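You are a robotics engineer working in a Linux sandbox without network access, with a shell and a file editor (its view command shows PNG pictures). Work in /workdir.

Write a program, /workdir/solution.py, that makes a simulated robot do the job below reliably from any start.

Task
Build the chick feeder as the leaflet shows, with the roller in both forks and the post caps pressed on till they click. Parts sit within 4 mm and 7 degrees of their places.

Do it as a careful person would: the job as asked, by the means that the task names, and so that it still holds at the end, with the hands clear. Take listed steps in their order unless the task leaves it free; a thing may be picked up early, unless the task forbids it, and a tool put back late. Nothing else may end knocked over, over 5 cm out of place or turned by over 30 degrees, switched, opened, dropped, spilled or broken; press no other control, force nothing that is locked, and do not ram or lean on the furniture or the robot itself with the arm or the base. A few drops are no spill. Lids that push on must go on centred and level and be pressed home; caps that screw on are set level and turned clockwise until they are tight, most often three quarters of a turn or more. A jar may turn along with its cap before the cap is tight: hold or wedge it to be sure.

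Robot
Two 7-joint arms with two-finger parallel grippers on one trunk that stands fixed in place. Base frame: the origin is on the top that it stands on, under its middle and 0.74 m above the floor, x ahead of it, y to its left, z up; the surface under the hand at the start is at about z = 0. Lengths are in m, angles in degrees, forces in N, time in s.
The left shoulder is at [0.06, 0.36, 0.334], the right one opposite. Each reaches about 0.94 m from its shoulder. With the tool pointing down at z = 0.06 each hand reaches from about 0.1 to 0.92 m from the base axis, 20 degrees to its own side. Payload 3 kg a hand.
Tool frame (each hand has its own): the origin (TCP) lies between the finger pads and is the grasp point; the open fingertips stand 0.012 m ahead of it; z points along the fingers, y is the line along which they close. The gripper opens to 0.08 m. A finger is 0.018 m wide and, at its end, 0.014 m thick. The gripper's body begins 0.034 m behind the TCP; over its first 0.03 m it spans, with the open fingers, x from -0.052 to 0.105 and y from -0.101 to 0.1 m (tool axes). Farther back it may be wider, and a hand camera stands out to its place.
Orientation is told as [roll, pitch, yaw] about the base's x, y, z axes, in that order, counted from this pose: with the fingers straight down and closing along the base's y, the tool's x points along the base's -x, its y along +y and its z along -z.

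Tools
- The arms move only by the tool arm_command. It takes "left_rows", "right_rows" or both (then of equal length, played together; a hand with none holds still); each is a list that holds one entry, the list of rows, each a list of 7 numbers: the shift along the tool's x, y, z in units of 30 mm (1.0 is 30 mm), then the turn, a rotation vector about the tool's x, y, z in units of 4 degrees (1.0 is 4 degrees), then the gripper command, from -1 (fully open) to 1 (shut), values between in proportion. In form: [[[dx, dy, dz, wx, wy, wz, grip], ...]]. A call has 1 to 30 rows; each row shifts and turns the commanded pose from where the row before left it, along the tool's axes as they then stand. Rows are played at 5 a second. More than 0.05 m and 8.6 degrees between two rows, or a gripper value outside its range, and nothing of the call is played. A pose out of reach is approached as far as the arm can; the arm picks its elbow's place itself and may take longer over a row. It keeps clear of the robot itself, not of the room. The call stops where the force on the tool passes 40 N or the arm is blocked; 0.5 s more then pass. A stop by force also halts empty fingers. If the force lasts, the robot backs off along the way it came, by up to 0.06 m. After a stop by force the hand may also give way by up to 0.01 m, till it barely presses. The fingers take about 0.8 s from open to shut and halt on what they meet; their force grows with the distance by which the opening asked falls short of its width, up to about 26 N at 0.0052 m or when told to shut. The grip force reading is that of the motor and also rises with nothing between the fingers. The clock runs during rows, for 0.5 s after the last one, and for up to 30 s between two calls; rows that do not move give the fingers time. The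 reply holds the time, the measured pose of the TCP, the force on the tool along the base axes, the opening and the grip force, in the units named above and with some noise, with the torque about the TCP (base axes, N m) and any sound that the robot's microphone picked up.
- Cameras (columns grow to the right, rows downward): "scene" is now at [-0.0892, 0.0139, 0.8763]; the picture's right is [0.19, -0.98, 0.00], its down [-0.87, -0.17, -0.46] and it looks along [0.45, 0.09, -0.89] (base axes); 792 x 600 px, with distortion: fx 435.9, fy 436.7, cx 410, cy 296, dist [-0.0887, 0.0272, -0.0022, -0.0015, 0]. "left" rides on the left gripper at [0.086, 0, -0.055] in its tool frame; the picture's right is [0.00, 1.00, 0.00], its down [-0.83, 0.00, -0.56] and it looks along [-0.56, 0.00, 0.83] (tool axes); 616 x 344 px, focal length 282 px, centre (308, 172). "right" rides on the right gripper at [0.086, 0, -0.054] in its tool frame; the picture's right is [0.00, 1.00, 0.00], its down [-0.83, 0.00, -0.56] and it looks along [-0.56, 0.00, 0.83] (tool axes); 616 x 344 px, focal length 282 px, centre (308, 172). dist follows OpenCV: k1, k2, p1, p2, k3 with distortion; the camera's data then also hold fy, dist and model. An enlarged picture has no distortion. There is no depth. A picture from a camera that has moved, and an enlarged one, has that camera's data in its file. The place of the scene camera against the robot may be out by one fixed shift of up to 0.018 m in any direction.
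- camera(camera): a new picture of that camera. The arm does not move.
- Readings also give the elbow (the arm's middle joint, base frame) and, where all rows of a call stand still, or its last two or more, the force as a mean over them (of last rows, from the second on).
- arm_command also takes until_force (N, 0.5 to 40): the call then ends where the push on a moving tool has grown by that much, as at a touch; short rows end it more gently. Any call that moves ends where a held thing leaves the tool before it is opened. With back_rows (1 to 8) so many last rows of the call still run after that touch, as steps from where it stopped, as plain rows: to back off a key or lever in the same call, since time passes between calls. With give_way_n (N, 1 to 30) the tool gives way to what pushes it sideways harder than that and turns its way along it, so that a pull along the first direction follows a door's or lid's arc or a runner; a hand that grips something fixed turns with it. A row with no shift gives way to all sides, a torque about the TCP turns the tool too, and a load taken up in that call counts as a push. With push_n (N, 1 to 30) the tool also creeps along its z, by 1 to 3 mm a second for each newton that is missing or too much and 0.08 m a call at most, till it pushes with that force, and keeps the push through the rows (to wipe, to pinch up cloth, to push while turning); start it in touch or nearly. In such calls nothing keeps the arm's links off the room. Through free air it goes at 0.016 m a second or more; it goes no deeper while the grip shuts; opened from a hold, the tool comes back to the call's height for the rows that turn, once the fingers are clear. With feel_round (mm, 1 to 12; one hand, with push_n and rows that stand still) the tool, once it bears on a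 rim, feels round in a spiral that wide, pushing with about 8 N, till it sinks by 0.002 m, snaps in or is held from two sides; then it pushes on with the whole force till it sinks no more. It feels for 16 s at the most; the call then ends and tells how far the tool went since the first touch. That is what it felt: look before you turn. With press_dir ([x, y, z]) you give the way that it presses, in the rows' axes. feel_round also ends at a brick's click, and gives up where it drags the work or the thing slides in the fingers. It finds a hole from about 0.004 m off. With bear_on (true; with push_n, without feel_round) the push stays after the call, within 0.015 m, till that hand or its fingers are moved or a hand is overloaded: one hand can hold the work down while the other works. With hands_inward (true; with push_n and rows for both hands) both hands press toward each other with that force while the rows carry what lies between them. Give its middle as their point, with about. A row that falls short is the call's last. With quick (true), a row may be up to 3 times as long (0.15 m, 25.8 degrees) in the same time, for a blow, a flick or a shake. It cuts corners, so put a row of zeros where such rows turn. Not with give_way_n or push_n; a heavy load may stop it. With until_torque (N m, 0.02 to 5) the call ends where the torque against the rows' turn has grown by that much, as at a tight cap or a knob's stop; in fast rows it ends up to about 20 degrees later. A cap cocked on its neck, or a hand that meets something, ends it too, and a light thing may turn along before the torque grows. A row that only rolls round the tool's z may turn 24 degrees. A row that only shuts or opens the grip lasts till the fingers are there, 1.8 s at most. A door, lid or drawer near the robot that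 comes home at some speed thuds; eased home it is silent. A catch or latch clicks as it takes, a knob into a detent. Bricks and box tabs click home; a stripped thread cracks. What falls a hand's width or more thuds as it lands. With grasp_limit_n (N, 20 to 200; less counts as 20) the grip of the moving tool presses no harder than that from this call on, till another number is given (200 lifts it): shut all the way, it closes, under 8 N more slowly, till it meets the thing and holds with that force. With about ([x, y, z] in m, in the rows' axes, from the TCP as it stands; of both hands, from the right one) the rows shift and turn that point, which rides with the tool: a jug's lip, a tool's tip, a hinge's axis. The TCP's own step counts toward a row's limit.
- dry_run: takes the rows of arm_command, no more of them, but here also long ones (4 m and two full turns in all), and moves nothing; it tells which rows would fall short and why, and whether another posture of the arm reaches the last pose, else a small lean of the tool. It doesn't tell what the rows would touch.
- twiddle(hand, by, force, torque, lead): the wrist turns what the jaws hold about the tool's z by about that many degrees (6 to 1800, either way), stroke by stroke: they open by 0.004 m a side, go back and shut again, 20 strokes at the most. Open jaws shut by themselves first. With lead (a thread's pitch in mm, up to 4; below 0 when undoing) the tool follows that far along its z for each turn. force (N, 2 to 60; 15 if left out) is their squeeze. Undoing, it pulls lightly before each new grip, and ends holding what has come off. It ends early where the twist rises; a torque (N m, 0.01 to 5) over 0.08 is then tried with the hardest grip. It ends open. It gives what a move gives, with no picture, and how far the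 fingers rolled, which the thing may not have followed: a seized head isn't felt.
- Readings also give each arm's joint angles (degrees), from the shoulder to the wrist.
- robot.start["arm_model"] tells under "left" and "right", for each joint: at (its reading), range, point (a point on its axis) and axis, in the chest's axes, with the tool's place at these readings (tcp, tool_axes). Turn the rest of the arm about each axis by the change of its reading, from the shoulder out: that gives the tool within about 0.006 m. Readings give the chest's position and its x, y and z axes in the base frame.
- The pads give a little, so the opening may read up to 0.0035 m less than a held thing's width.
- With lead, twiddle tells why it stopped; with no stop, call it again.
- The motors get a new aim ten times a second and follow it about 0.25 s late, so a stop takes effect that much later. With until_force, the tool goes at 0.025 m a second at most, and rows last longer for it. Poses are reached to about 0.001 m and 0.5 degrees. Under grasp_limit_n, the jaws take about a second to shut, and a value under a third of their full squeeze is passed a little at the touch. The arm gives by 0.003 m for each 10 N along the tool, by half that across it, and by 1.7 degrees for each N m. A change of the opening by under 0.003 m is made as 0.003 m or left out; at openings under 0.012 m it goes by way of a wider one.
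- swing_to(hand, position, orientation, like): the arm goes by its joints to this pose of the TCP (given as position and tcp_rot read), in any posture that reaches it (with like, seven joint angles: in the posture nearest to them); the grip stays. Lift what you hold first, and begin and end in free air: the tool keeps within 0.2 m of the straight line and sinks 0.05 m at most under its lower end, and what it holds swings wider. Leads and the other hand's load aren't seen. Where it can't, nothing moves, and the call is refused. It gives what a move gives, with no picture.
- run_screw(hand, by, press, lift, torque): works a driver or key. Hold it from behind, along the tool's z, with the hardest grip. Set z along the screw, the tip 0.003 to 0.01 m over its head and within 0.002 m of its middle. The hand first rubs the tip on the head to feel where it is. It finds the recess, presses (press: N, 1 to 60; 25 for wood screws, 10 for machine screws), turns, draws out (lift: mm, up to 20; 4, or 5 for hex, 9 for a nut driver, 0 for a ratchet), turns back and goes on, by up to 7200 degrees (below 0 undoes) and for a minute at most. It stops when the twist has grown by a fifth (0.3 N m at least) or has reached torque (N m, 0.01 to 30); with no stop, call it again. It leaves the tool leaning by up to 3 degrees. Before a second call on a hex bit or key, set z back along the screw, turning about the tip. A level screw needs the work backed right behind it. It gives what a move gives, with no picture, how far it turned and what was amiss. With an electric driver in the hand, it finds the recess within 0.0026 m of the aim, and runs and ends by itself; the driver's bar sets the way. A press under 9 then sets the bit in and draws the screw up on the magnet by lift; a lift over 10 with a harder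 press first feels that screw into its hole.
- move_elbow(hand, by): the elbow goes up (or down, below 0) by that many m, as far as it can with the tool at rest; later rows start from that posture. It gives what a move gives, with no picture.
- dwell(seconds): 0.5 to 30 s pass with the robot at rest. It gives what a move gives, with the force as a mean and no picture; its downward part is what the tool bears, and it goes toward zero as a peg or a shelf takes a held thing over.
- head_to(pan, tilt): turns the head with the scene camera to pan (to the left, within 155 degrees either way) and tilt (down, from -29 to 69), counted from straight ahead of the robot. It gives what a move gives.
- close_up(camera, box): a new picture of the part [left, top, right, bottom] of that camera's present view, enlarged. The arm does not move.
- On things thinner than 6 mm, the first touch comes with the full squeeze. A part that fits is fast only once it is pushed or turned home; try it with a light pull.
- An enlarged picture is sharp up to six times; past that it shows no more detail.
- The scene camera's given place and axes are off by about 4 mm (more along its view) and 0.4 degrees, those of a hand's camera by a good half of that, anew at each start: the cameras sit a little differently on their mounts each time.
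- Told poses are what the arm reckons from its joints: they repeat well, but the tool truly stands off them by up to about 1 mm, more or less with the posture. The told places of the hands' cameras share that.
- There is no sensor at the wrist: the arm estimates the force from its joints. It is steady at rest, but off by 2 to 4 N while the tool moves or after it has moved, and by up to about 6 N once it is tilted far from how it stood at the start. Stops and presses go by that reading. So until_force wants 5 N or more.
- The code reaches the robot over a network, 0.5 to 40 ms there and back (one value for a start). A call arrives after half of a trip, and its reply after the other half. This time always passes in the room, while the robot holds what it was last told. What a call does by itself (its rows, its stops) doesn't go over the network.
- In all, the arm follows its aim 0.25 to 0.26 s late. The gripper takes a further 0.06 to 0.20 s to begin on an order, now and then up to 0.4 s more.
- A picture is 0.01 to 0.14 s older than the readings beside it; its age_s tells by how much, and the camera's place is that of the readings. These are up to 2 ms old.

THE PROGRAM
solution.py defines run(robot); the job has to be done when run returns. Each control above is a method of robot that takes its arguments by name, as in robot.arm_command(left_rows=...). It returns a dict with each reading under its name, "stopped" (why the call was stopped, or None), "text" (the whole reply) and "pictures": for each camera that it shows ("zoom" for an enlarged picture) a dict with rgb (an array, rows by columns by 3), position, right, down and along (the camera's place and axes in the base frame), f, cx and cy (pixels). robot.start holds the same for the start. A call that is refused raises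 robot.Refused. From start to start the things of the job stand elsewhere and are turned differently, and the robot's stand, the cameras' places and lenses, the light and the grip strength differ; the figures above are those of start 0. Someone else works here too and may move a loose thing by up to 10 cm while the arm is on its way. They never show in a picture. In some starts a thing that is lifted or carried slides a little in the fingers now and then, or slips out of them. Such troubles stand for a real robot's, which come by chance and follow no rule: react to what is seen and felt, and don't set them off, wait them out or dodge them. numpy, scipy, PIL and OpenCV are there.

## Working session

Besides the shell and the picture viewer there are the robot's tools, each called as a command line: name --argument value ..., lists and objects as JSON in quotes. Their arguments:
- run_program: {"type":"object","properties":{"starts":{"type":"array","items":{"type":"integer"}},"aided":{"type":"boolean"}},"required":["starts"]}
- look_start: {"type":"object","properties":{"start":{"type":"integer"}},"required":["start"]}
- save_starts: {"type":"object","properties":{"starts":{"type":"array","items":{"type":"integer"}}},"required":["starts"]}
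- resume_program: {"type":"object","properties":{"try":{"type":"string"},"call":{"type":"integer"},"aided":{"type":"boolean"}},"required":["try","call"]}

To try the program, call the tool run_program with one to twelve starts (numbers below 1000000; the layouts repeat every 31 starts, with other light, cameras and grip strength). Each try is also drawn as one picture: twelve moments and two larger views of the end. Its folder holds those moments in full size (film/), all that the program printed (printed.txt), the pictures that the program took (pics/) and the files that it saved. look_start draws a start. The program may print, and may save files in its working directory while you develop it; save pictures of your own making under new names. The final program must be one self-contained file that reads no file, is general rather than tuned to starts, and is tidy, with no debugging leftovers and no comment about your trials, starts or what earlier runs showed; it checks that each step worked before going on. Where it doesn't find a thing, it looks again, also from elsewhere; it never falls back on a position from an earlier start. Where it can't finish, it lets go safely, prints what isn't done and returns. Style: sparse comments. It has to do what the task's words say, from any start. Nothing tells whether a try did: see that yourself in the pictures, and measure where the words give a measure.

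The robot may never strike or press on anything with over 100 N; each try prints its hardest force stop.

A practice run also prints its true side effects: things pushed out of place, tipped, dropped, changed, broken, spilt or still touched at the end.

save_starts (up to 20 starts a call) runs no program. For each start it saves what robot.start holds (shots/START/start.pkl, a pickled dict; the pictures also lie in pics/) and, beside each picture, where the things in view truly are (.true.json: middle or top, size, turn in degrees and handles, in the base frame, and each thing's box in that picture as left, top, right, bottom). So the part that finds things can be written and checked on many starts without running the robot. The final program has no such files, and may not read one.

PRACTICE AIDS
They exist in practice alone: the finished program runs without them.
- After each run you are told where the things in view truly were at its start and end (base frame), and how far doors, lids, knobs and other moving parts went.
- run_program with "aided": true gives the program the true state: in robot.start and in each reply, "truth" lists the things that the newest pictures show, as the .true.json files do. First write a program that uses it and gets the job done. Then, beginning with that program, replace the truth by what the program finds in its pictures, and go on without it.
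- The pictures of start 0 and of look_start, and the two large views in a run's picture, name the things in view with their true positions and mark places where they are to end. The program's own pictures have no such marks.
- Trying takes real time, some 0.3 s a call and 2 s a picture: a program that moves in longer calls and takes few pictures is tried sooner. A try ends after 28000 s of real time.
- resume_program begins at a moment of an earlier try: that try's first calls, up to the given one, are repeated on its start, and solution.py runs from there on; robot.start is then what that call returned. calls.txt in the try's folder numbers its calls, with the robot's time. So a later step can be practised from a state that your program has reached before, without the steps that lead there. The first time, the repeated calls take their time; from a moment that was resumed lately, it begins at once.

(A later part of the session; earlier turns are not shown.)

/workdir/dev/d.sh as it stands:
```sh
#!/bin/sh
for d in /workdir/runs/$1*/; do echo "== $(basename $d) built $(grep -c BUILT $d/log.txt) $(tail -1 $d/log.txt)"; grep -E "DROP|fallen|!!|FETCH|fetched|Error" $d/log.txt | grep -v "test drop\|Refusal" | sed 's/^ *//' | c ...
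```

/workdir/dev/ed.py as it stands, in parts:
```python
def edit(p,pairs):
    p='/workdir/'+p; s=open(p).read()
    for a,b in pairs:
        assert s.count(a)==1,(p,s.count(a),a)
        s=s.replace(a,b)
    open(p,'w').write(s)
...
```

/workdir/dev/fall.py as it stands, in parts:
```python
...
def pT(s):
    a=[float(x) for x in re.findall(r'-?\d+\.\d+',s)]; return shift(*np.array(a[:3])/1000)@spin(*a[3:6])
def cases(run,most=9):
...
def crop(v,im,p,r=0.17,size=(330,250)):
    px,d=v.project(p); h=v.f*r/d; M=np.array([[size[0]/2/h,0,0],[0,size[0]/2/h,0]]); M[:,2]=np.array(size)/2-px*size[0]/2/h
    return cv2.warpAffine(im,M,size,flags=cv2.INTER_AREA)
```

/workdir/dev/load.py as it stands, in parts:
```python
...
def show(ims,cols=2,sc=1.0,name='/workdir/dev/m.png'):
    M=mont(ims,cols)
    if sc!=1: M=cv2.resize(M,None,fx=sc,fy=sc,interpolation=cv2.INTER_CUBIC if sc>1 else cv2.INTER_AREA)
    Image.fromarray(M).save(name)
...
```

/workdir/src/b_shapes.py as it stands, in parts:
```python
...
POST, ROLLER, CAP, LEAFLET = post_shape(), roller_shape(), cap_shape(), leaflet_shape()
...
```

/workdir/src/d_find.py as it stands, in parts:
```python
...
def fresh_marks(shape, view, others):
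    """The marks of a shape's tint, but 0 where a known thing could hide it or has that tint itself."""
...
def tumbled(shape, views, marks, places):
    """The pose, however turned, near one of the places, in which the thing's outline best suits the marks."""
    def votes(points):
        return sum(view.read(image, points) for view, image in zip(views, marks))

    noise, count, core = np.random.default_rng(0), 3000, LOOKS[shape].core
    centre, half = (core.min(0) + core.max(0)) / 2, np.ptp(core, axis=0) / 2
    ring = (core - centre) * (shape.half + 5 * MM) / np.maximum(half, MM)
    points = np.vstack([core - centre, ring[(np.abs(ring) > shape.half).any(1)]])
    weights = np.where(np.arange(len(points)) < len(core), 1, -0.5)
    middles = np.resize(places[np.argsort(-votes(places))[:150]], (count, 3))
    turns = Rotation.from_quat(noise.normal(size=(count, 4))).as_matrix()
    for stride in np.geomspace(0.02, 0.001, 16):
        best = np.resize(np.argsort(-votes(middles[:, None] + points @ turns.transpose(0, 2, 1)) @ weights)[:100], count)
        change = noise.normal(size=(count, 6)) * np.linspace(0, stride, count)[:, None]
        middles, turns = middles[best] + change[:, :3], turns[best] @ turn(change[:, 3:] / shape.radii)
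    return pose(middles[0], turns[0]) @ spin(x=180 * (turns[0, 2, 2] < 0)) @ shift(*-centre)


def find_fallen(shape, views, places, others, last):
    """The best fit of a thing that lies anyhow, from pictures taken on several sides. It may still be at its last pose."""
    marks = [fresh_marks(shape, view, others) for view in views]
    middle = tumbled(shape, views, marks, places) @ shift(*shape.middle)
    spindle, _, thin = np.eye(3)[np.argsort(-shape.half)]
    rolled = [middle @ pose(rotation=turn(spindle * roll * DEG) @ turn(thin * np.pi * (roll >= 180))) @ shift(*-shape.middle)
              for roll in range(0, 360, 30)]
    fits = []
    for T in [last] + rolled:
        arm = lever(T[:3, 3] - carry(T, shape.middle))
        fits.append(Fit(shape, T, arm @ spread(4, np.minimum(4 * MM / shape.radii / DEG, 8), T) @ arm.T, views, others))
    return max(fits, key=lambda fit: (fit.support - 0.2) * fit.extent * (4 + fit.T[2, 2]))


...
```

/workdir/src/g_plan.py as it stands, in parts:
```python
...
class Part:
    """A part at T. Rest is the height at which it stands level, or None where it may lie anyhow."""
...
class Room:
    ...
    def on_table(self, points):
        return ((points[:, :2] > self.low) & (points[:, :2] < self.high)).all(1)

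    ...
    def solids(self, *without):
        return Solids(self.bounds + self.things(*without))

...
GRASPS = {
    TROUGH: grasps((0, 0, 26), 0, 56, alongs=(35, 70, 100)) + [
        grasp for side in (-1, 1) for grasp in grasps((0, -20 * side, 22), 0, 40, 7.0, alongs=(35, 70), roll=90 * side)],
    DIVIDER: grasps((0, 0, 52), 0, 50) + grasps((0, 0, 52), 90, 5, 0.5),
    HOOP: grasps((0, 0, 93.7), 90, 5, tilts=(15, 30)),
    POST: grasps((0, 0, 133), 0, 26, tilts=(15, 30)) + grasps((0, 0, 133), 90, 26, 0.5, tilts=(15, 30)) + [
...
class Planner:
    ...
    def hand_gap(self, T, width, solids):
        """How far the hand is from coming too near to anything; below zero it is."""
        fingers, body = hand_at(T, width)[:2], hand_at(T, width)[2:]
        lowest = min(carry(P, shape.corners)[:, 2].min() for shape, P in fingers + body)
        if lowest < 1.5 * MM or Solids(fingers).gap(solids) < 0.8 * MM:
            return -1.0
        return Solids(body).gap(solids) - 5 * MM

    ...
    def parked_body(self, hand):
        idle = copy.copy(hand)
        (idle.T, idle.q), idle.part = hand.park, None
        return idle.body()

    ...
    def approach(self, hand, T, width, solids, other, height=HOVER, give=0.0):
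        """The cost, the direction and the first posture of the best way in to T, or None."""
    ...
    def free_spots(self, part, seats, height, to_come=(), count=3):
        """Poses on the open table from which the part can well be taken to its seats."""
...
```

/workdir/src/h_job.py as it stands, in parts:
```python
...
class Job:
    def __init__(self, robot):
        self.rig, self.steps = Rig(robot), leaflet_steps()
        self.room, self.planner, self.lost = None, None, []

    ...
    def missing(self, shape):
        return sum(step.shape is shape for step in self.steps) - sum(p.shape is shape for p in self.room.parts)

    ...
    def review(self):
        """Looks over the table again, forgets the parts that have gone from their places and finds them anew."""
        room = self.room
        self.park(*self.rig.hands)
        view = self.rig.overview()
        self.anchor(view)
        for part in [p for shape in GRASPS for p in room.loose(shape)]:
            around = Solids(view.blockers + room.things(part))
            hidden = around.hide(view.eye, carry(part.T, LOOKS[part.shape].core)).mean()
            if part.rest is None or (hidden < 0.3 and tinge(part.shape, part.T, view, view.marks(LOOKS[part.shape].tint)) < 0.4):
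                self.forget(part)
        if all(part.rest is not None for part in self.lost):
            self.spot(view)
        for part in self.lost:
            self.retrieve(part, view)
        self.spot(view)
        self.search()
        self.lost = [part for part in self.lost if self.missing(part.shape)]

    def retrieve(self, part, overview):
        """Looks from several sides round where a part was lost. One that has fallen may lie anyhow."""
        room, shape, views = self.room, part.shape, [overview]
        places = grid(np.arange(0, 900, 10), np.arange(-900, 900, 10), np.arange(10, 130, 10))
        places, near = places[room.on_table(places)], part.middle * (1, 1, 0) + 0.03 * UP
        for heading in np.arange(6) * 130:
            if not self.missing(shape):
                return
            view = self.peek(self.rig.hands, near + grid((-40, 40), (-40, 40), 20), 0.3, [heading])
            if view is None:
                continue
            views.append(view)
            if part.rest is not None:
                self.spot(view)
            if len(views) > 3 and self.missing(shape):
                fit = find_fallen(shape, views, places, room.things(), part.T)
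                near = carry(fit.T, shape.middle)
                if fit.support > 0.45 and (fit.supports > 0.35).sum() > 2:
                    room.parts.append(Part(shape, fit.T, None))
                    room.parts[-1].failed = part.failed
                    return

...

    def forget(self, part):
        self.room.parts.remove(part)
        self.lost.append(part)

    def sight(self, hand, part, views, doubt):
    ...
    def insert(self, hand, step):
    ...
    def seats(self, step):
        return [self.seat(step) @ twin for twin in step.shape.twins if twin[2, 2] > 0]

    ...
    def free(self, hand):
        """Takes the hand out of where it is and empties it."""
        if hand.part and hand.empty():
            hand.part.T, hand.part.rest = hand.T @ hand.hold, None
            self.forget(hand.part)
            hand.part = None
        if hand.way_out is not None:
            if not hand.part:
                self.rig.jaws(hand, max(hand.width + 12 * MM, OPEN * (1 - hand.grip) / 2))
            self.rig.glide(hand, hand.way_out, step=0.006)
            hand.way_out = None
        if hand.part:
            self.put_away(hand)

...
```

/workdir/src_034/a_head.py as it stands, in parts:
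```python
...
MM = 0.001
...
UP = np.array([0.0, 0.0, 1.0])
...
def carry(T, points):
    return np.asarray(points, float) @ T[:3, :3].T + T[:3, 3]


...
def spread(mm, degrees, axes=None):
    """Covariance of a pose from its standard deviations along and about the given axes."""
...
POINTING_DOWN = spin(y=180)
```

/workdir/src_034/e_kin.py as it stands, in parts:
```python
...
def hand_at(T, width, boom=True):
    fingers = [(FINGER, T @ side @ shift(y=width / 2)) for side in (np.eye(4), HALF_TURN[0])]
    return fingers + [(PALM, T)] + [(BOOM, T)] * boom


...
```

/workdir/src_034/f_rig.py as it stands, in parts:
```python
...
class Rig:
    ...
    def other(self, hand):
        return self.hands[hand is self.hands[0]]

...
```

run_program --starts '[78,5,7,1,2,8]' --aided true

```text
start 78: the program ran to its end; ended at 774 s after 470 calls; force stops 0; side effects: none; picture: runs/036_start78/film.png
truly, at the start (base frame, m): feed trough middle [0.168, -0.089, 0.02], turned 76.0 degrees; wire hoop middle [0.365, -0.299, 0.052], turned -90.0 degrees; wire hoop middle [0.365, -0.343, 0.052], turned -90.0 degrees; wire hoop middle [0.365, -0.387, 0.052], turned -90.0 degrees; wire hoop middle [0.365, -0.431, 0.052], turned -90.0 degrees; wire hoop middle [0.365, -0.475, 0.052], turned -90.0 degrees; trough divider middle [0.23, -0.3, 0.033], turned -90.0 degrees; forked post middle [0.325, 0.33, 0.076], turned -90.0 degrees; trough divider middle [0.23, -0.35, 0.033], turned -90.0 degrees; forked post middle [0.325, 0.255, 0.076], turned -90.0 degrees; guard roller middle [0.086, 0.143, 0.013], turned -27.0 degrees; post cap middle [0.184, -0.254, 0.009], turned 155.0 degrees; leaflet middle [0.604, -0.128, 0.133], turned -99.0 degrees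; feeder base middle [0.335, -0.06, 0.019], turned -90.0 degrees
truly, at the end (base frame, m): feed trough middle [0.335, -0.061, 0.051], turned 90.0 degrees; wire hoop middle [0.336, -0.156, 0.064], turned -90.0 degrees; wire hoop middle [0.335, -0.108, 0.064], turned -91.0 degrees; wire hoop middle [0.335, 0.036, 0.064], turned -90.0 degrees; wire hoop middle [0.335, -0.06, 0.064], turned -90.0 degrees; wire hoop middle [0.336, -0.013, 0.064], turned -90.0 degrees; trough divider middle [0.335, -0.085, 0.063], turned -90.0 degrees; forked post middle [0.335, -0.203, 0.087], turned -90.0 degrees; trough divider middle [0.336, -0.037, 0.063], turned -90.0 degrees; forked post middle [0.26, 0.22, 0.013], turned 7.0 degrees; guard roller middle [0.086, 0.143, 0.013], turned -27.0 degrees; post cap middle [0.151, -0.16, 0.009], turned 155.0 degrees; post cap middle [0.252, -0.495, 0.009], turned -96.0 degrees
Stopped: no post was found that can be taken.
Not done: post, roller, cap, cap.

start 5: the program ran to its end; ended at 1028 s after 586 calls; force stops 0; side effects: none; picture: runs/036_start5/film.png
truly, at the start (base frame, m): feed trough middle [0.136, 0.05, 0.02], turned -66.0 degrees; wire hoop middle [0.365, -0.249, 0.052], turned -90.0 degrees; wire hoop middle [0.365, -0.293, 0.052], turned -90.0 degrees; wire hoop middle [0.365, -0.337, 0.052], turned -90.0 degrees; wire hoop middle [0.365, -0.381, 0.052], turned -90.0 degrees; wire hoop middle [0.365, -0.425, 0.052], turned -90.0 degrees; trough divider middle [0.23, -0.25, 0.033], turned -90.0 degrees; forked post middle [0.325, 0.38, 0.076], turned -90.0 degrees; trough divider middle [0.23, -0.3, 0.033], turned -90.0 degrees; forked post middle [0.325, 0.305, 0.076], turned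 -90.0 degrees; guard roller middle [0.29, 0.235, 0.017], turned 0.0 degrees; post cap middle [0.173, -0.188, 0.009], turned -108.0 degrees; leaflet middle [0.555, -0.045, 0.133], turned -83.0 degrees; feeder base middle [0.335, -0.01, 0.019], turned -90.0 degrees
truly, at the end (base frame, m): feed trough middle [0.335, -0.01, 0.051], turned -90.0 degrees; wire hoop middle [0.335, -0.108, 0.064], turned -90.0 degrees; wire hoop middle [0.335, -0.06, 0.064], turned -90.0 degrees; wire hoop middle [0.335, -0.01, 0.064], turned -90.0 degrees; wire hoop middle [0.336, 0.087, 0.064], turned -90.0 degrees; wire hoop middle [0.336, 0.038, 0.064], turned -90.0 degrees; trough divider middle [0.334, -0.034, 0.063], turned -90.0 degrees; forked post middle [0.335, -0.153, 0.087], turned -90.0 degrees; trough divider middle [0.334, 0.014, 0.063], turned -90.0 degrees; forked post middle [0.451, -0.115, 0.013], turned 8.0 degrees; guard roller middle [0.29, 0.235, 0.017], turned 0.0 degrees; post cap middle [0.198, -0.386, 0.009], turned -67.0 degrees; post cap middle [0.173, -0.188, 0.009], turned -108.0 degrees
Stopped: no post was found that can be taken.
Not done: post, roller, cap, cap.

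start 7: the program ran to its end; ended at 727 s after 459 calls; force stops 0; side effects: none; picture: runs/036_start7/film.png
truly, at the start (base frame, m): feed trough middle [0.178, 0.058, 0.02], turned 122.0 degrees; wire hoop middle [0.415, -0.099, 0.052], turned -90.0 degrees; wire hoop middle [0.415, -0.143, 0.052], turned -90.0 degrees; wire hoop middle [0.415, -0.187, 0.052], turned -90.0 degrees; wire hoop middle [0.415, -0.231, 0.052], turned -90.0 degrees; wire hoop middle [0.415, -0.275, 0.052], turned -90.0 degrees; trough divider middle [0.28, -0.1, 0.033], turned -90.0 degrees; forked post middle [0.375, 0.53, 0.076], turned -90.0 degrees; trough divider middle [0.28, -0.15, 0.033], turned -90.0 degrees; forked post middle [0.375, 0.455, 0.076], turned -90.0 degrees; guard roller middle [0.34, 0.385, 0.017], turned 0.0 degrees; post cap middle [0.37, -0.315, 0.009], turned 107.0 degrees; post cap middle [0.198, -0.213, 0.009], turned 4.0 degrees; leaflet middle [0.595, 0.062, 0.133], turned -86.0 degrees; feeder base middle [0.385, 0.14, 0.019], turned -90.0 degrees
truly, at the end (base frame, m): feed trough middle [0.386, 0.14, 0.051], turned 90.0 degrees; wire hoop middle [0.386, 0.14, 0.064], turned -90.0 degrees; wire hoop middle [0.385, 0.046, 0.064], turned -90.0 degrees; wire hoop middle [0.386, 0.092, 0.064], turned -90.0 degrees; wire hoop middle [0.385, 0.187, 0.064], turned -90.0 degrees; wire hoop middle [0.385, 0.238, 0.064], turned -90.0 degrees; trough divider middle [0.386, 0.116, 0.063], turned -90.0 degrees; forked post middle [0.288, 0.491, 0.027], turned 0.0 degrees; trough divider middle [0.386, 0.164, 0.063], turned -90.0 degrees; forked post middle [0.385, -0.003, 0.087], turned -90.0 degrees; guard roller middle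 [0.34, 0.385, 0.017], turned 0.0 degrees; post cap middle [0.37, -0.315, 0.009], turned 107.0 degrees; post cap middle [0.198, -0.213, 0.009], turned 4.0 degrees
Stopped: no post was found that can be taken.
Not done: post, roller, cap, cap.

start 1: the program ran to its end; ended at 784 s after 496 calls; force stops 0; side effects: none; picture: runs/036_start1/film.png
truly, at the start (base frame, m): feed trough middle [0.185, 0.154, 0.02], turned -118.0 degrees; wire hoop middle [0.415, -0.15, 0.052], turned -90.0 degrees; wire hoop middle [0.415, -0.194, 0.052], turned -90.0 degrees; wire hoop middle [0.415, -0.238, 0.052], turned -90.0 degrees; wire hoop middle [0.415, -0.282, 0.052], turned -90.0 degrees; wire hoop middle [0.415, -0.326, 0.052], turned -90.0 degrees; trough divider middle [0.28, -0.15, 0.033], turned -90.0 degrees; forked post middle [0.375, 0.48, 0.076], turned -90.0 degrees; trough divider middle [0.28, -0.2, 0.033], turned -90.0 degrees; forked post middle [0.375, 0.405, 0.076], turned -90.0 degrees; guard roller middle [0.34, 0.335, 0.017], turned 0.0 degrees; post cap middle [0.521, -0.1, 0.009], turned 137.0 degrees; post cap middle [0.182, -0.265, 0.009], turned -135.0 degrees; leaflet middle [0.671, 0.098, 0.133], turned -90.0 degrees; feeder base middle [0.385, 0.09, 0.019], turned -90.0 degrees
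truly, at the end (base frame, m): feed trough middle [0.385, 0.091, 0.051], turned -90.0 degrees; wire hoop middle [0.386, -0.006, 0.064], turned -90.0 degrees; wire hoop middle [0.386, 0.042, 0.064], turned -90.0 degrees; wire hoop middle [0.386, 0.09, 0.064], turned -90.0 degrees; wire hoop middle [0.386, 0.137, 0.064], turned -90.0 degrees; wire hoop middle [0.386, 0.186, 0.064], turned -90.0 degrees; trough divider middle [0.385, 0.067, 0.063], turned -90.0 degrees; forked post middle [0.385, -0.053, 0.087], turned -90.0 degrees; trough divider middle [0.385, 0.115, 0.063], turned -90.0 degrees; forked post middle [0.285, 0.282, 0.018], turned 109.0 degrees; guard roller middle [0.34, 0.335, 0.017], turned 0.0 degrees; post cap middle [0.521, -0.1, 0.009], turned 137.0 degrees; post cap middle [0.182, -0.265, 0.009], turned -135.0 degrees
Stopped: no post was found that can be taken.
Not done: post, roller, cap, cap.

start 2: the program ran to its end; ended at 694 s after 481 calls; force stops 0; side effects: none; picture: runs/036_start2/film.png
truly, at the start (base frame, m): feed trough middle [0.205, 0.041, 0.02], turned -70.0 degrees; wire hoop middle [0.415, -0.249, 0.052], turned -90.0 degrees; wire hoop middle [0.415, -0.293, 0.052], turned -90.0 degrees; wire hoop middle [0.415, -0.337, 0.052], turned -90.0 degrees; wire hoop middle [0.415, -0.381, 0.052], turned -90.0 degrees; wire hoop middle [0.415, -0.425, 0.052], turned -90.0 degrees; trough divider middle [0.28, -0.25, 0.033], turned -90.0 degrees; forked post middle [0.375, 0.38, 0.076], turned -90.0 degrees; trough divider middle [0.28, -0.3, 0.033], turned -90.0 degrees; forked post middle [0.375, 0.305, 0.076], turned -90.0 degrees; guard roller middle [0.285, 0.372, 0.013], turned 90.0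 degrees; post cap middle [0.524, -0.202, 0.009], turned -119.0 degrees; post cap middle [0.224, -0.161, 0.009], turned -144.0 degrees; leaflet middle [0.639, 0.067, 0.133], turned -96.0 degrees; feeder base middle [0.385, -0.01, 0.019], turned -90.0 degrees
truly, at the end (base frame, m): feed trough middle [0.385, -0.01, 0.051], turned -90.0 degrees; wire hoop middle [0.385, -0.104, 0.064], turned -90.0 degrees; wire hoop middle [0.385, -0.058, 0.064], turned -90.0 degrees; wire hoop middle [0.385, -0.009, 0.064], turned -90.0 degrees; wire hoop middle [0.385, 0.088, 0.064], turned -90.0 degrees; wire hoop middle [0.386, 0.038, 0.064], turned -90.0 degrees; trough divider middle [0.385, -0.035, 0.063], turned -90.0 degrees; forked post middle [0.385, -0.153, 0.087], turned -90.0 degrees; trough divider middle [0.385, 0.013, 0.063], turned -90.0 degrees; forked post middle [0.509, -0.134, 0.013], turned -154.0 degrees; guard roller middle [0.285, 0.372, 0.013], turned 90.0 degrees; post cap middle [0.509, -0.231, 0.009], turned -130.0 degrees; post cap middle [0.224, -0.161, 0.009], turned -144.0 degrees
Stopped: no post was found that can be taken.
Not done: post, roller, cap, cap.

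start 8: the program ran to its end; ended at 819 s after 495 calls; force stops 0; side effects: none; picture: runs/036_start8/film.png
truly, at the start (base frame, m): feed trough middle [0.187, 0.125, 0.02], turned -119.0 degrees; wire hoop middle [0.415, -0.15, 0.052], turned -90.0 degrees; wire hoop middle [0.415, -0.194, 0.052], turned -90.0 degrees; wire hoop middle [0.415, -0.238, 0.052], turned -90.0 degrees; wire hoop middle [0.415, -0.282, 0.052], turned -90.0 degrees; wire hoop middle [0.415, -0.326, 0.052], turned -90.0 degrees; trough divider middle [0.28, -0.15, 0.033], turned -90.0 degrees; forked post middle [0.375, 0.48, 0.076], turned -90.0 degrees; trough divider middle [0.28, -0.2, 0.033], turned -90.0 degrees; forked post middle [0.375, 0.405, 0.076], turned -90.0 degrees; guard roller middle [0.525, 0.197, 0.013], turned -82.0 degrees; post cap middle [0.62, -0.265, 0.009], turned 53.0 degrees; post cap middle [0.263, -0.417, 0.009], turned 110.0 degrees; leaflet middle [0.676, 0.087, 0.133], turned -90.0 degrees; feeder base middle [0.385, 0.09, 0.019], turned -90.0 degrees
truly, at the end (base frame, m): feed trough middle [0.386, 0.09, 0.051], turned -90.0 degrees; wire hoop middle [0.385, -0.006, 0.064], turned -90.0 degrees; wire hoop middle [0.385, 0.042, 0.064], turned -90.0 degrees; wire hoop middle [0.385, 0.088, 0.064], turned -90.0 degrees; wire hoop middle [0.386, 0.139, 0.064], turned -90.0 degrees; wire hoop middle [0.385, 0.188, 0.064], turned -90.0 degrees; trough divider middle [0.386, 0.066, 0.063], turned -90.0 degrees; forked post middle [0.287, 0.459, 0.013], turned -47.0 degrees; trough divider middle [0.386, 0.114, 0.063], turned -90.0 degrees; forked post middle [0.385, -0.053, 0.087], turned -90.0 degrees; guard roller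 middle [0.671, 0.44, 0.013], turned -22.0 degrees; post cap middle [0.62, -0.265, 0.009], turned 53.0 degrees; post cap middle [0.263, -0.417, 0.009], turned 110.0 degrees
Stopped: no post was found that can be taken.
Not done: post, roller, cap, cap.
```

```bash
cd /workdir; W=170 N=12 dev/d.sh 036
```

```text
== 036_start1 built 9 END t=784 calls 496 real 1149 cpu 263
 DROP trough 0.47 [283.2 134.6 103.7][-0.2 -0.2 75.1]
 fallen trough pic 27 views 4 0.75 [0.70 0.71 0.90 0.74] [251.0 140.9 28.0][90.0 0.1 -102.7] err[0.5 0.3 -0.0] tilt 90 cpu 10.2
 FETCH trough [251.0 140.9 28.0][90.0 0.1 -102.7]
 fetched True [191.8 80.6 -0.2][-0.1 0.1 -72.6]
 DROP post 0.17 [375.4 480.4 96.8][0.0 -0.2 -89.7]
 fallen post pic 130 views 4 0.34 [0.36 0.54 0.34 0.21] [375.1 481.2 -19.0][0.1 0.2 -90.8] err[-0.1 1.0 -22.5] tilt 0 cpu 7.7
 fallen post pic 131 views 5 0.41 [0.41 0.57 0.44 0.28 0.42] [375.2 480.9 -9.9][0.2 0.0 -91.1] err[-0.1 0.9 -13.4] tilt 0 cpu 4.9
 fallen post pic 132 views 6 0.33 [0.38 0.31 0.34 0.32 0.33 0.31] [376.5 481.4 -22.7][-0.3 0.9 178.7] err[0.3 1.1 -26.2] tilt 0 cpu 6.2
 fallen post pic 133 views 7 0.34 [0.33 0.54 0.34 0.22 0.30 0.43 0.31] [375.2 481.0 -18.7][0.1 0.1 -90.6] err[0.0 0.9 -22.2] tilt 0 cpu 6.7
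 DROP post 0.66 [386.9 307.4 91.2][-0.8 0.4 -89.3]
 fallen post pic 156 views 4 0.61 [0.57 0.64 0.73 0.50] [353.5 305.6 18.3][90.1 -45.3 -71.2] err[-0.1 0.2 0.2] tilt 90 cpu 5.2
 FETCH post [353.5 305.6 18.3][90.1 -45.3 -71.2]
== 036_start2 built 9 END t=694 calls 481 real 996 cpu 197
 DROP trough 0.55 [304.1 24.8 105.5][-0.0 0.2 99.1]
 fallen trough pic 27 views 4 0.73 [0.64 0.67 0.86 0.82] [271.1 10.9 27.3][89.8 0.0 -86.4] err[0.2 -0.3 -0.6] tilt 90 cpu 10.0
 FETCH trough [271.1 10.9 27.3][89.8 0.0 -86.4]
 fetched True [230.9 118.2 -0.7][-0.2 -0.0 -146.6]
 !! Moved the trough has been moved
 DROP post 0.87 [411.4 -99.0 157.3][0.3 -0.4 -89.5]
 fallen post pic 138 views 4 0.56 [0.46 0.55 0.67 0.61] [542.0 -198.9 12.3][89.7 -0.0 -153.4] err[0.6 -0.1 -0.4] tilt 90 cpu 4.5
 FETCH post [542.0 -198.9 12.3][89.7 -0.0 -153.4]
 fetched False [542.0 -198.9 12.3][89.7 -0.0 -153.4]
 !! Trouble no post was found that can be taken
 fallen post pic 159 views 4 0.49 [0.45 0.53 0.55 0.44] [541.7 -199.0 12.2][89.7 0.7 -153.4] err[0.2 -0.1 -0.4] tilt 90 cpu 4.7
 FETCH post [541.7 -199.0 12.2][89.7 0.7 -153.4]
== 036_start5 built 9 END t=1028 calls 586 real 1391 cpu 350
 DROP trough 0.38 [217.5 33.9 92.4][-0.1 1.6 105.1]
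 fallen trough pic 28 views 4 0.63 [0.51 0.59 0.66 0.75] [215.8 28.3 5.3][12.9 -0.1 -81.0] err[0.3 -0.4 -1.3] tilt 13 cpu 10.3
 DROP post 0.72 [371.0 -26.5 170.5][0.1 -1.2 -87.3]
 fallen post pic 142 views 4 0.40 [0.24 0.21 0.67 0.61] [463.5 -196.5 11.9][-90.3 0.5 8.4] err[1.9 -9.7 -1.5] tilt 90 cpu 4.0
 fallen post pic 143 views 5 0.39 [0.24 0.23 0.68 0.57 0.00] [464.3 -200.6 11.9][90.0 0.6 -171.6] err[2.7 -13.9 -1.2] tilt 90 cpu 4.7
 !! Trouble no post was found that can be taken
 fallen post pic 176 views 4 0.42 [0.28 0.22 0.65 0.70] [442.5 -57.8 11.1][89.9 1.9 8.4] err[2.1 -14.5 -1.7] tilt 90 cpu 4.1
 fallen post pic 177 views 5 0.38 [0.21 0.22 0.74 0.61 0.26] [464.1 -201.2 10.9][-89.7 1.0 8.5] err[2.4 -14.5 -1.7] tilt 90 cpu 4.9
 fallen post pic 178 views 6 0.36 [0.27 0.23 0.45 0.50 0.36 0.00] [464.3 -200.2 11.8][81.6 -89.0 -163.1] err[2.6 -13.5 -1.0] tilt 90 cpu 5.9
 fallen post pic 179 views 7 0.38 [0.24 0.22 0.55 0.63 0.33 0.00 0.37] [464.6 -199.9 11.5][89.6 2.2 -171.5] err[2.9 -13.2 -1.0] tilt 90 cpu 5.8
 !! Moved the post has been moved
 fallen post pic 195 views 4 0.37 [0.61 0.27 0.26 0.34] [453.4 -45.2 -9.7][-84.6 0.7 -174.6] err[9.1 -2.0 -15.8] tilt 90 cpu 3.8
== 036_start7 built 9 END t=727 calls 459 real 1130 cpu 279
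 DROP trough 0.56 [293.9 84.0 106.5][-0.5 -1.7 -76.0]
 fallen trough pic 27 views 4 0.71 [0.65 0.67 0.80 0.81] [250.9 75.1 27.0][89.8 -0.0 -79.0] err[0.3 0.3 -0.9] tilt 90 cpu 9.6
 FETCH trough [250.9 75.1 27.0][89.8 -0.0 -79.0]
 fetched True [191.8 80.8 -0.4][0.2 0.0 -78.9]
 DROP post 0.35 [380.2 532.2 127.6][-0.0 -0.1 -90.4]
 fallen post pic 130 views 4 0.65 [0.71 0.68 0.61 0.64] [360.1 496.2 39.9][-174.6 -79.1 177.7] err[1.0 1.2 -0.7] tilt 101 cpu 8.0
 FETCH post [360.1 496.2 39.9][-174.6 -79.1 177.7]
 fetched False [360.1 496.2 39.9][-174.6 -79.1 177.7]
 !! Trouble no post was found that can be taken
 fallen post pic 150 views 4 0.64 [0.67 0.60 0.58 0.71] [359.9 495.5 39.0][-170.4 -79.1 173.3] err[0.8 0.7 -1.4] tilt 101 cpu 3.5
 FETCH post [359.9 495.5 39.0][-170.4 -79.1 173.3]
 fetched False [359.9 495.5 39.0][-170.4 -79.1 173.3]
== 036_start78 built 9 END t=774 calls 470 real 1158 cpu 272
 FETCH cap [183.8 -254.4 0.0][0.0 0.0 -115.2]
 fetched False [183.8 -254.4 0.0][0.0 0.0 -115.2]
 DROP trough 0.67 [281.5 -76.5 111.8][-0.3 -0.0 85.3]
 fallen trough pic 28 views 4 0.59 [0.50 0.52 0.68 0.68] [279.5 -76.1 37.6][0.3 -0.2 -94.7] err[-0.6 -0.0 -0.4] tilt 0 cpu 8.2
 FETCH cap [183.8 -254.4 0.0][0.0 0.0 -115.2]
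 fetched False [183.8 -254.4 0.0][0.0 0.0 -115.2]
 FETCH cap [183.8 -254.4 0.0][0.0 0.0 -115.2]
 fetched True [150.4 -161.3 -0.0][-0.1 -0.0 -115.2]
 DROP post 0.16 [362.9 181.0 114.9][1.3 -0.6 -88.9]
 fallen post pic 131 views 4 0.54 [0.56 0.63 0.48 0.49] [269.4 148.7 12.8][89.8 0.8 -172.7] err[0.2 0.6 -0.0] tilt 90 cpu 4.5
 FETCH post [269.4 148.7 12.8][89.8 0.8 -172.7]
 fetched False [269.4 148.7 12.8][89.8 0.8 -172.7]
== 036_start8 built 9 END t=819 calls 495 real 1232 cpu 306
 FETCH roller [524.2 196.4 15.0][0.0 0.0 98.0]
 fetched True [670.1 440.4 14.1][0.1 0.1 157.8]
 !! Moved the trough has been moved
 !! Dropped the trough slipped out of the fingers
 fallen trough pic 42 views 4 0.63 [0.59 0.60 0.74 0.60] [187.6 49.8 0.2][0.4 0.0 -118.7] err[-0.5 -0.1 0.2] tilt 0 cpu 10.4
 DROP trough 0.36 [253.7 76.4 99.2][-0.3 0.4 -108.4]
 fallen trough pic 55 views 4 0.65 [0.58 0.67 0.70 0.66] [254.2 79.7 5.9][-12.7 0.1 76.0] err[-0.1 -0.2 -0.6] tilt 12 cpu 19.1
 DROP post 0.31 [377.0 480.6 106.0][0.0 -0.1 -90.7]
 fallen post pic 155 views 4 0.52 [0.35 0.75 0.42 0.64] [340.3 506.8 15.9][91.8 -8.4 -47.1] err[0.4 -1.8 0.6] tilt 90 cpu 4.3
 FETCH post [340.3 506.8 15.9][91.8 -8.4 -47.1]
 fetched False [340.3 506.8 15.9][91.8 -8.4 -47.1]
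 !! Trouble no post was found that can be taken
```

```bash
cd /workdir && cat > dev/t50.py <<'P'
from fall import *
ims=[]
for run,i in [(a.split(':')[0],int(a.split(':')[1])) for a in sys.argv[1:]]:
    c=cases(run)[i]
    p=np.array(c['truth']['centre']); print(run,c['truth'])
    ims+=[crop(v,v.rgb,p,0.13,(280,200)) for v in c['views']]
    for v in c['views']:
        m=fresh_marks(c['shape'],v,c['others']); ims.append(crop(v,np.dstack([np.uint8((m+1)*127)]*3),p,0.13,(280,200)))
show(ims,4,0.9)
P
cd dev && python3 t50.py 036_start1:1 036_start5:1 036_start7:1
```

```text
036_start1 {'name': 'forked post', 'centre': [0.375, 0.48, 0.076], 'size': [0.026, 0.026, 0.145], 'yaw': -90.0, 'tilt': 0, 'foot_top_z': [0.003, 0.148]}
036_start5 {'name': 'forked post', 'centre': [0.451, -0.115, 0.013], 'size': [0.026, 0.026, 0.145], 'yaw': 8.0, 'tilt': 90, 'foot_top_z': [0.0, 0.026]}
036_start7 {'name': 'forked post', 'centre': [0.288, 0.491, 0.027], 'size': [0.026, 0.026, 0.145], 'yaw': 0.0, 'tilt': 101, 'foot_top_z': [0.0, 0.053]}
```

View /workdir/dev/m.png

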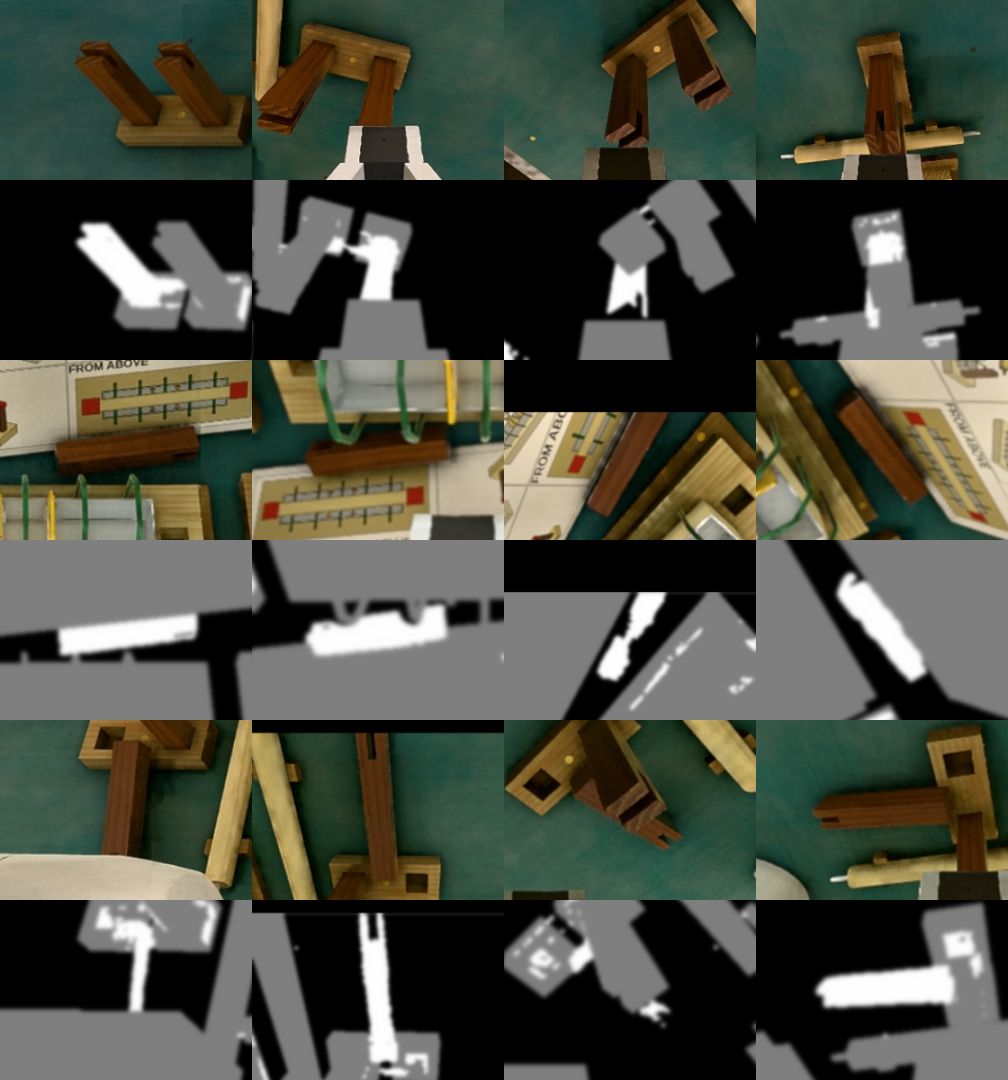

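```bash
cd /workdir && cat > /tmp/e3.py <<'P'
import sys; sys.path.insert(0,'/workdir/dev')
from ed import *
edit('src/d_find.py',[('''    centre, half = (core.min(0) + core.max(0)) / 2, np.ptp(core, axis=0) / 2
    ring = (core - centre) * (shape.half + 5 * MM) / np.maximum(half, MM)
    points = np.vstack([core - centre, ring[(np.abs(ring) > shape.half).any(1)]])
''','''    centre = np.where(np.ptp(core, axis=0) > 0, shape.middle, core[0])
    core = (2 * core - core.min(0) - core.max(0)) / np.maximum(np.ptp(core, axis=0), MM)
    points = np.vstack([core * (shape.half - 3 * MM), core[np.abs(core).max(1) > 0.99] * (shape.half + 5 * MM)])
'''),
('''arm @ spread(4, np.minimum''','''arm @ spread(4 + 4 * spindle, np.minimum''')])
edit('src/h_job.py',[('''            hand.part.T, hand.part.rest = hand.T @ hand.hold, None
            self.forget(hand.part)
''','''            hand.part.rest = None
            self.forget(hand.part, carry(hand.T @ hand.hold, hand.part.shape.middle))
'''),
('''    def forget(self, part):
        self.room.parts.remove(part)
        self.lost.append(part)
''','''    def forget(self, part, near=None):
        self.room.parts.remove(part)
        self.lost[part] = part.middle if near is None else near
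'''),
('self.lost = None, None, []','self.lost = None, None, {}'),
('''        self.lost = [part for part in self.lost if self.missing(part.shape)]
''','''        self.lost = {part: near for part, near in self.lost.items() if self.missing(part.shape)}
'''),
('''places[room.on_table(places)], part.middle * (1, 1, 0) + 0.03 * UP''','''places[room.on_table(places)], self.lost[part] * (1, 1, 0) + 0.03 * UP'''),
])
P
python3 /tmp/e3.py; cat > dev/t53.py <<'P'
from fall import *
c=cases('036_start78')[1]; j=c['job']; T=pT('[269.4 148.7 12.8][89.8 0.8 -172.7]')
part=Part(POST,T,None); j.room.parts.append(part); step=next(s for s in j.steps if s.shape is POST and not s.part)
for h in j.rig.hands: h.T,h.q=h.park
spots=j.planner.free_spots(part,j.seats(step),step.hover); print(len(spots),[fmt(s) for s in spots[::2]])
S=j.room.solids()
for g in GRASPS[POST]:
    P=part.T@g.T
    if P[2,2]<-0.5:
        low=[min(carry(Q@fr,np.array(list(itertools.product((-1,1),repeat=3)))*hf)[:,2].min() for fr,hf in sh.blocks) for sh,Q in hand_at(P,g.opening)]
        print(fmt(g.T@POINTING_DOWN),'%.1f'%g.cost,np.round(np.array(low)*1000,1),'%.4f'%j.planner.hand_gap(P,g.opening,S),[bool(j.planner.approach(h,P,g.opening,S,j.planner.parked_body(j.rig.other(h)))) for h in j.rig.hands])
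P
cd dev; python3 t53.py
```

```text
6 ['[430. 280.   0.] [   0.     0.  -142.7]', '[470. 200.   0.] [   0.     0.  -172.7]', '[430. 400.   0.] [   0.     0.  -142.7]']
[  0.     0.   135.89] [-0. 30. 90.] 5.1 [ -0.2  -1.    9.4 -57.9] -1.0000 [False, False]
[  0.     0.   135.89] [  0. -30. -90.] 5.1 [ -1.   -0.2 -13.5  63.6] -1.0000 [False, False]
[  0.     0.   127.85] [ 0. 45. 90.] 17.3 [ -1.3  -2.1  19.7 -30.4] -1.0000 [False, False]
[ -0.    -5.   127.85] [ 0. 45. 90.] 17.7 [ -6.3  -7.1  14.7 -35.4] -1.0000 [False, False]
[  0.     5.   127.85] [ 0. 45. 90.] 17.7 [  3.7   2.9  24.7 -25.4] -1.0000 [False, False]
[  0.     0.   127.26] [ 0. 55. 90.] 22.4 [ -1.4  -2.2  26.3 -10.4] -1.0000 [False, False]
[ -0.    -5.   127.26] [ 0. 55. 90.] 22.8 [ -6.4  -7.2  21.3 -15.4] -1.0000 [False, False]
[  0.     5.   127.26] [ 0. 55. 90.] 22.8 [ 3.6  2.8 31.3 -5.4] -1.0000 [False, False]
[  0.     0.   127.85] [  0. -45. -90.] 17.3 [-2.1 -1.3  3.3 74.1] -1.0000 [False, False]
[  0.     5.   127.85] [  0. -45. -90.] 17.7 [ 2.9  3.7  8.3 79.1] -1.0000 [False, False]
[ -0.    -5.   127.85] [  0. -45. -90.] 17.7 [-7.1 -6.3 -1.7 69.1] -1.0000 [False, False]
[  0.     0.   127.26] [  0. -55. -90.] 22.4 [-2.2 -1.4 15.  78.7] -1.0000 [False, False]
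[  0.     5.   127.26] [  0. -55. -90.] 22.8 [ 2.8  3.6 20.  83.7] -0.0443 [False, False]
[ -0.    -5.   127.26] [  0. -55. -90.] 22.8 [-7.2 -6.4 10.  73.7] -1.0000 [False, False]
```

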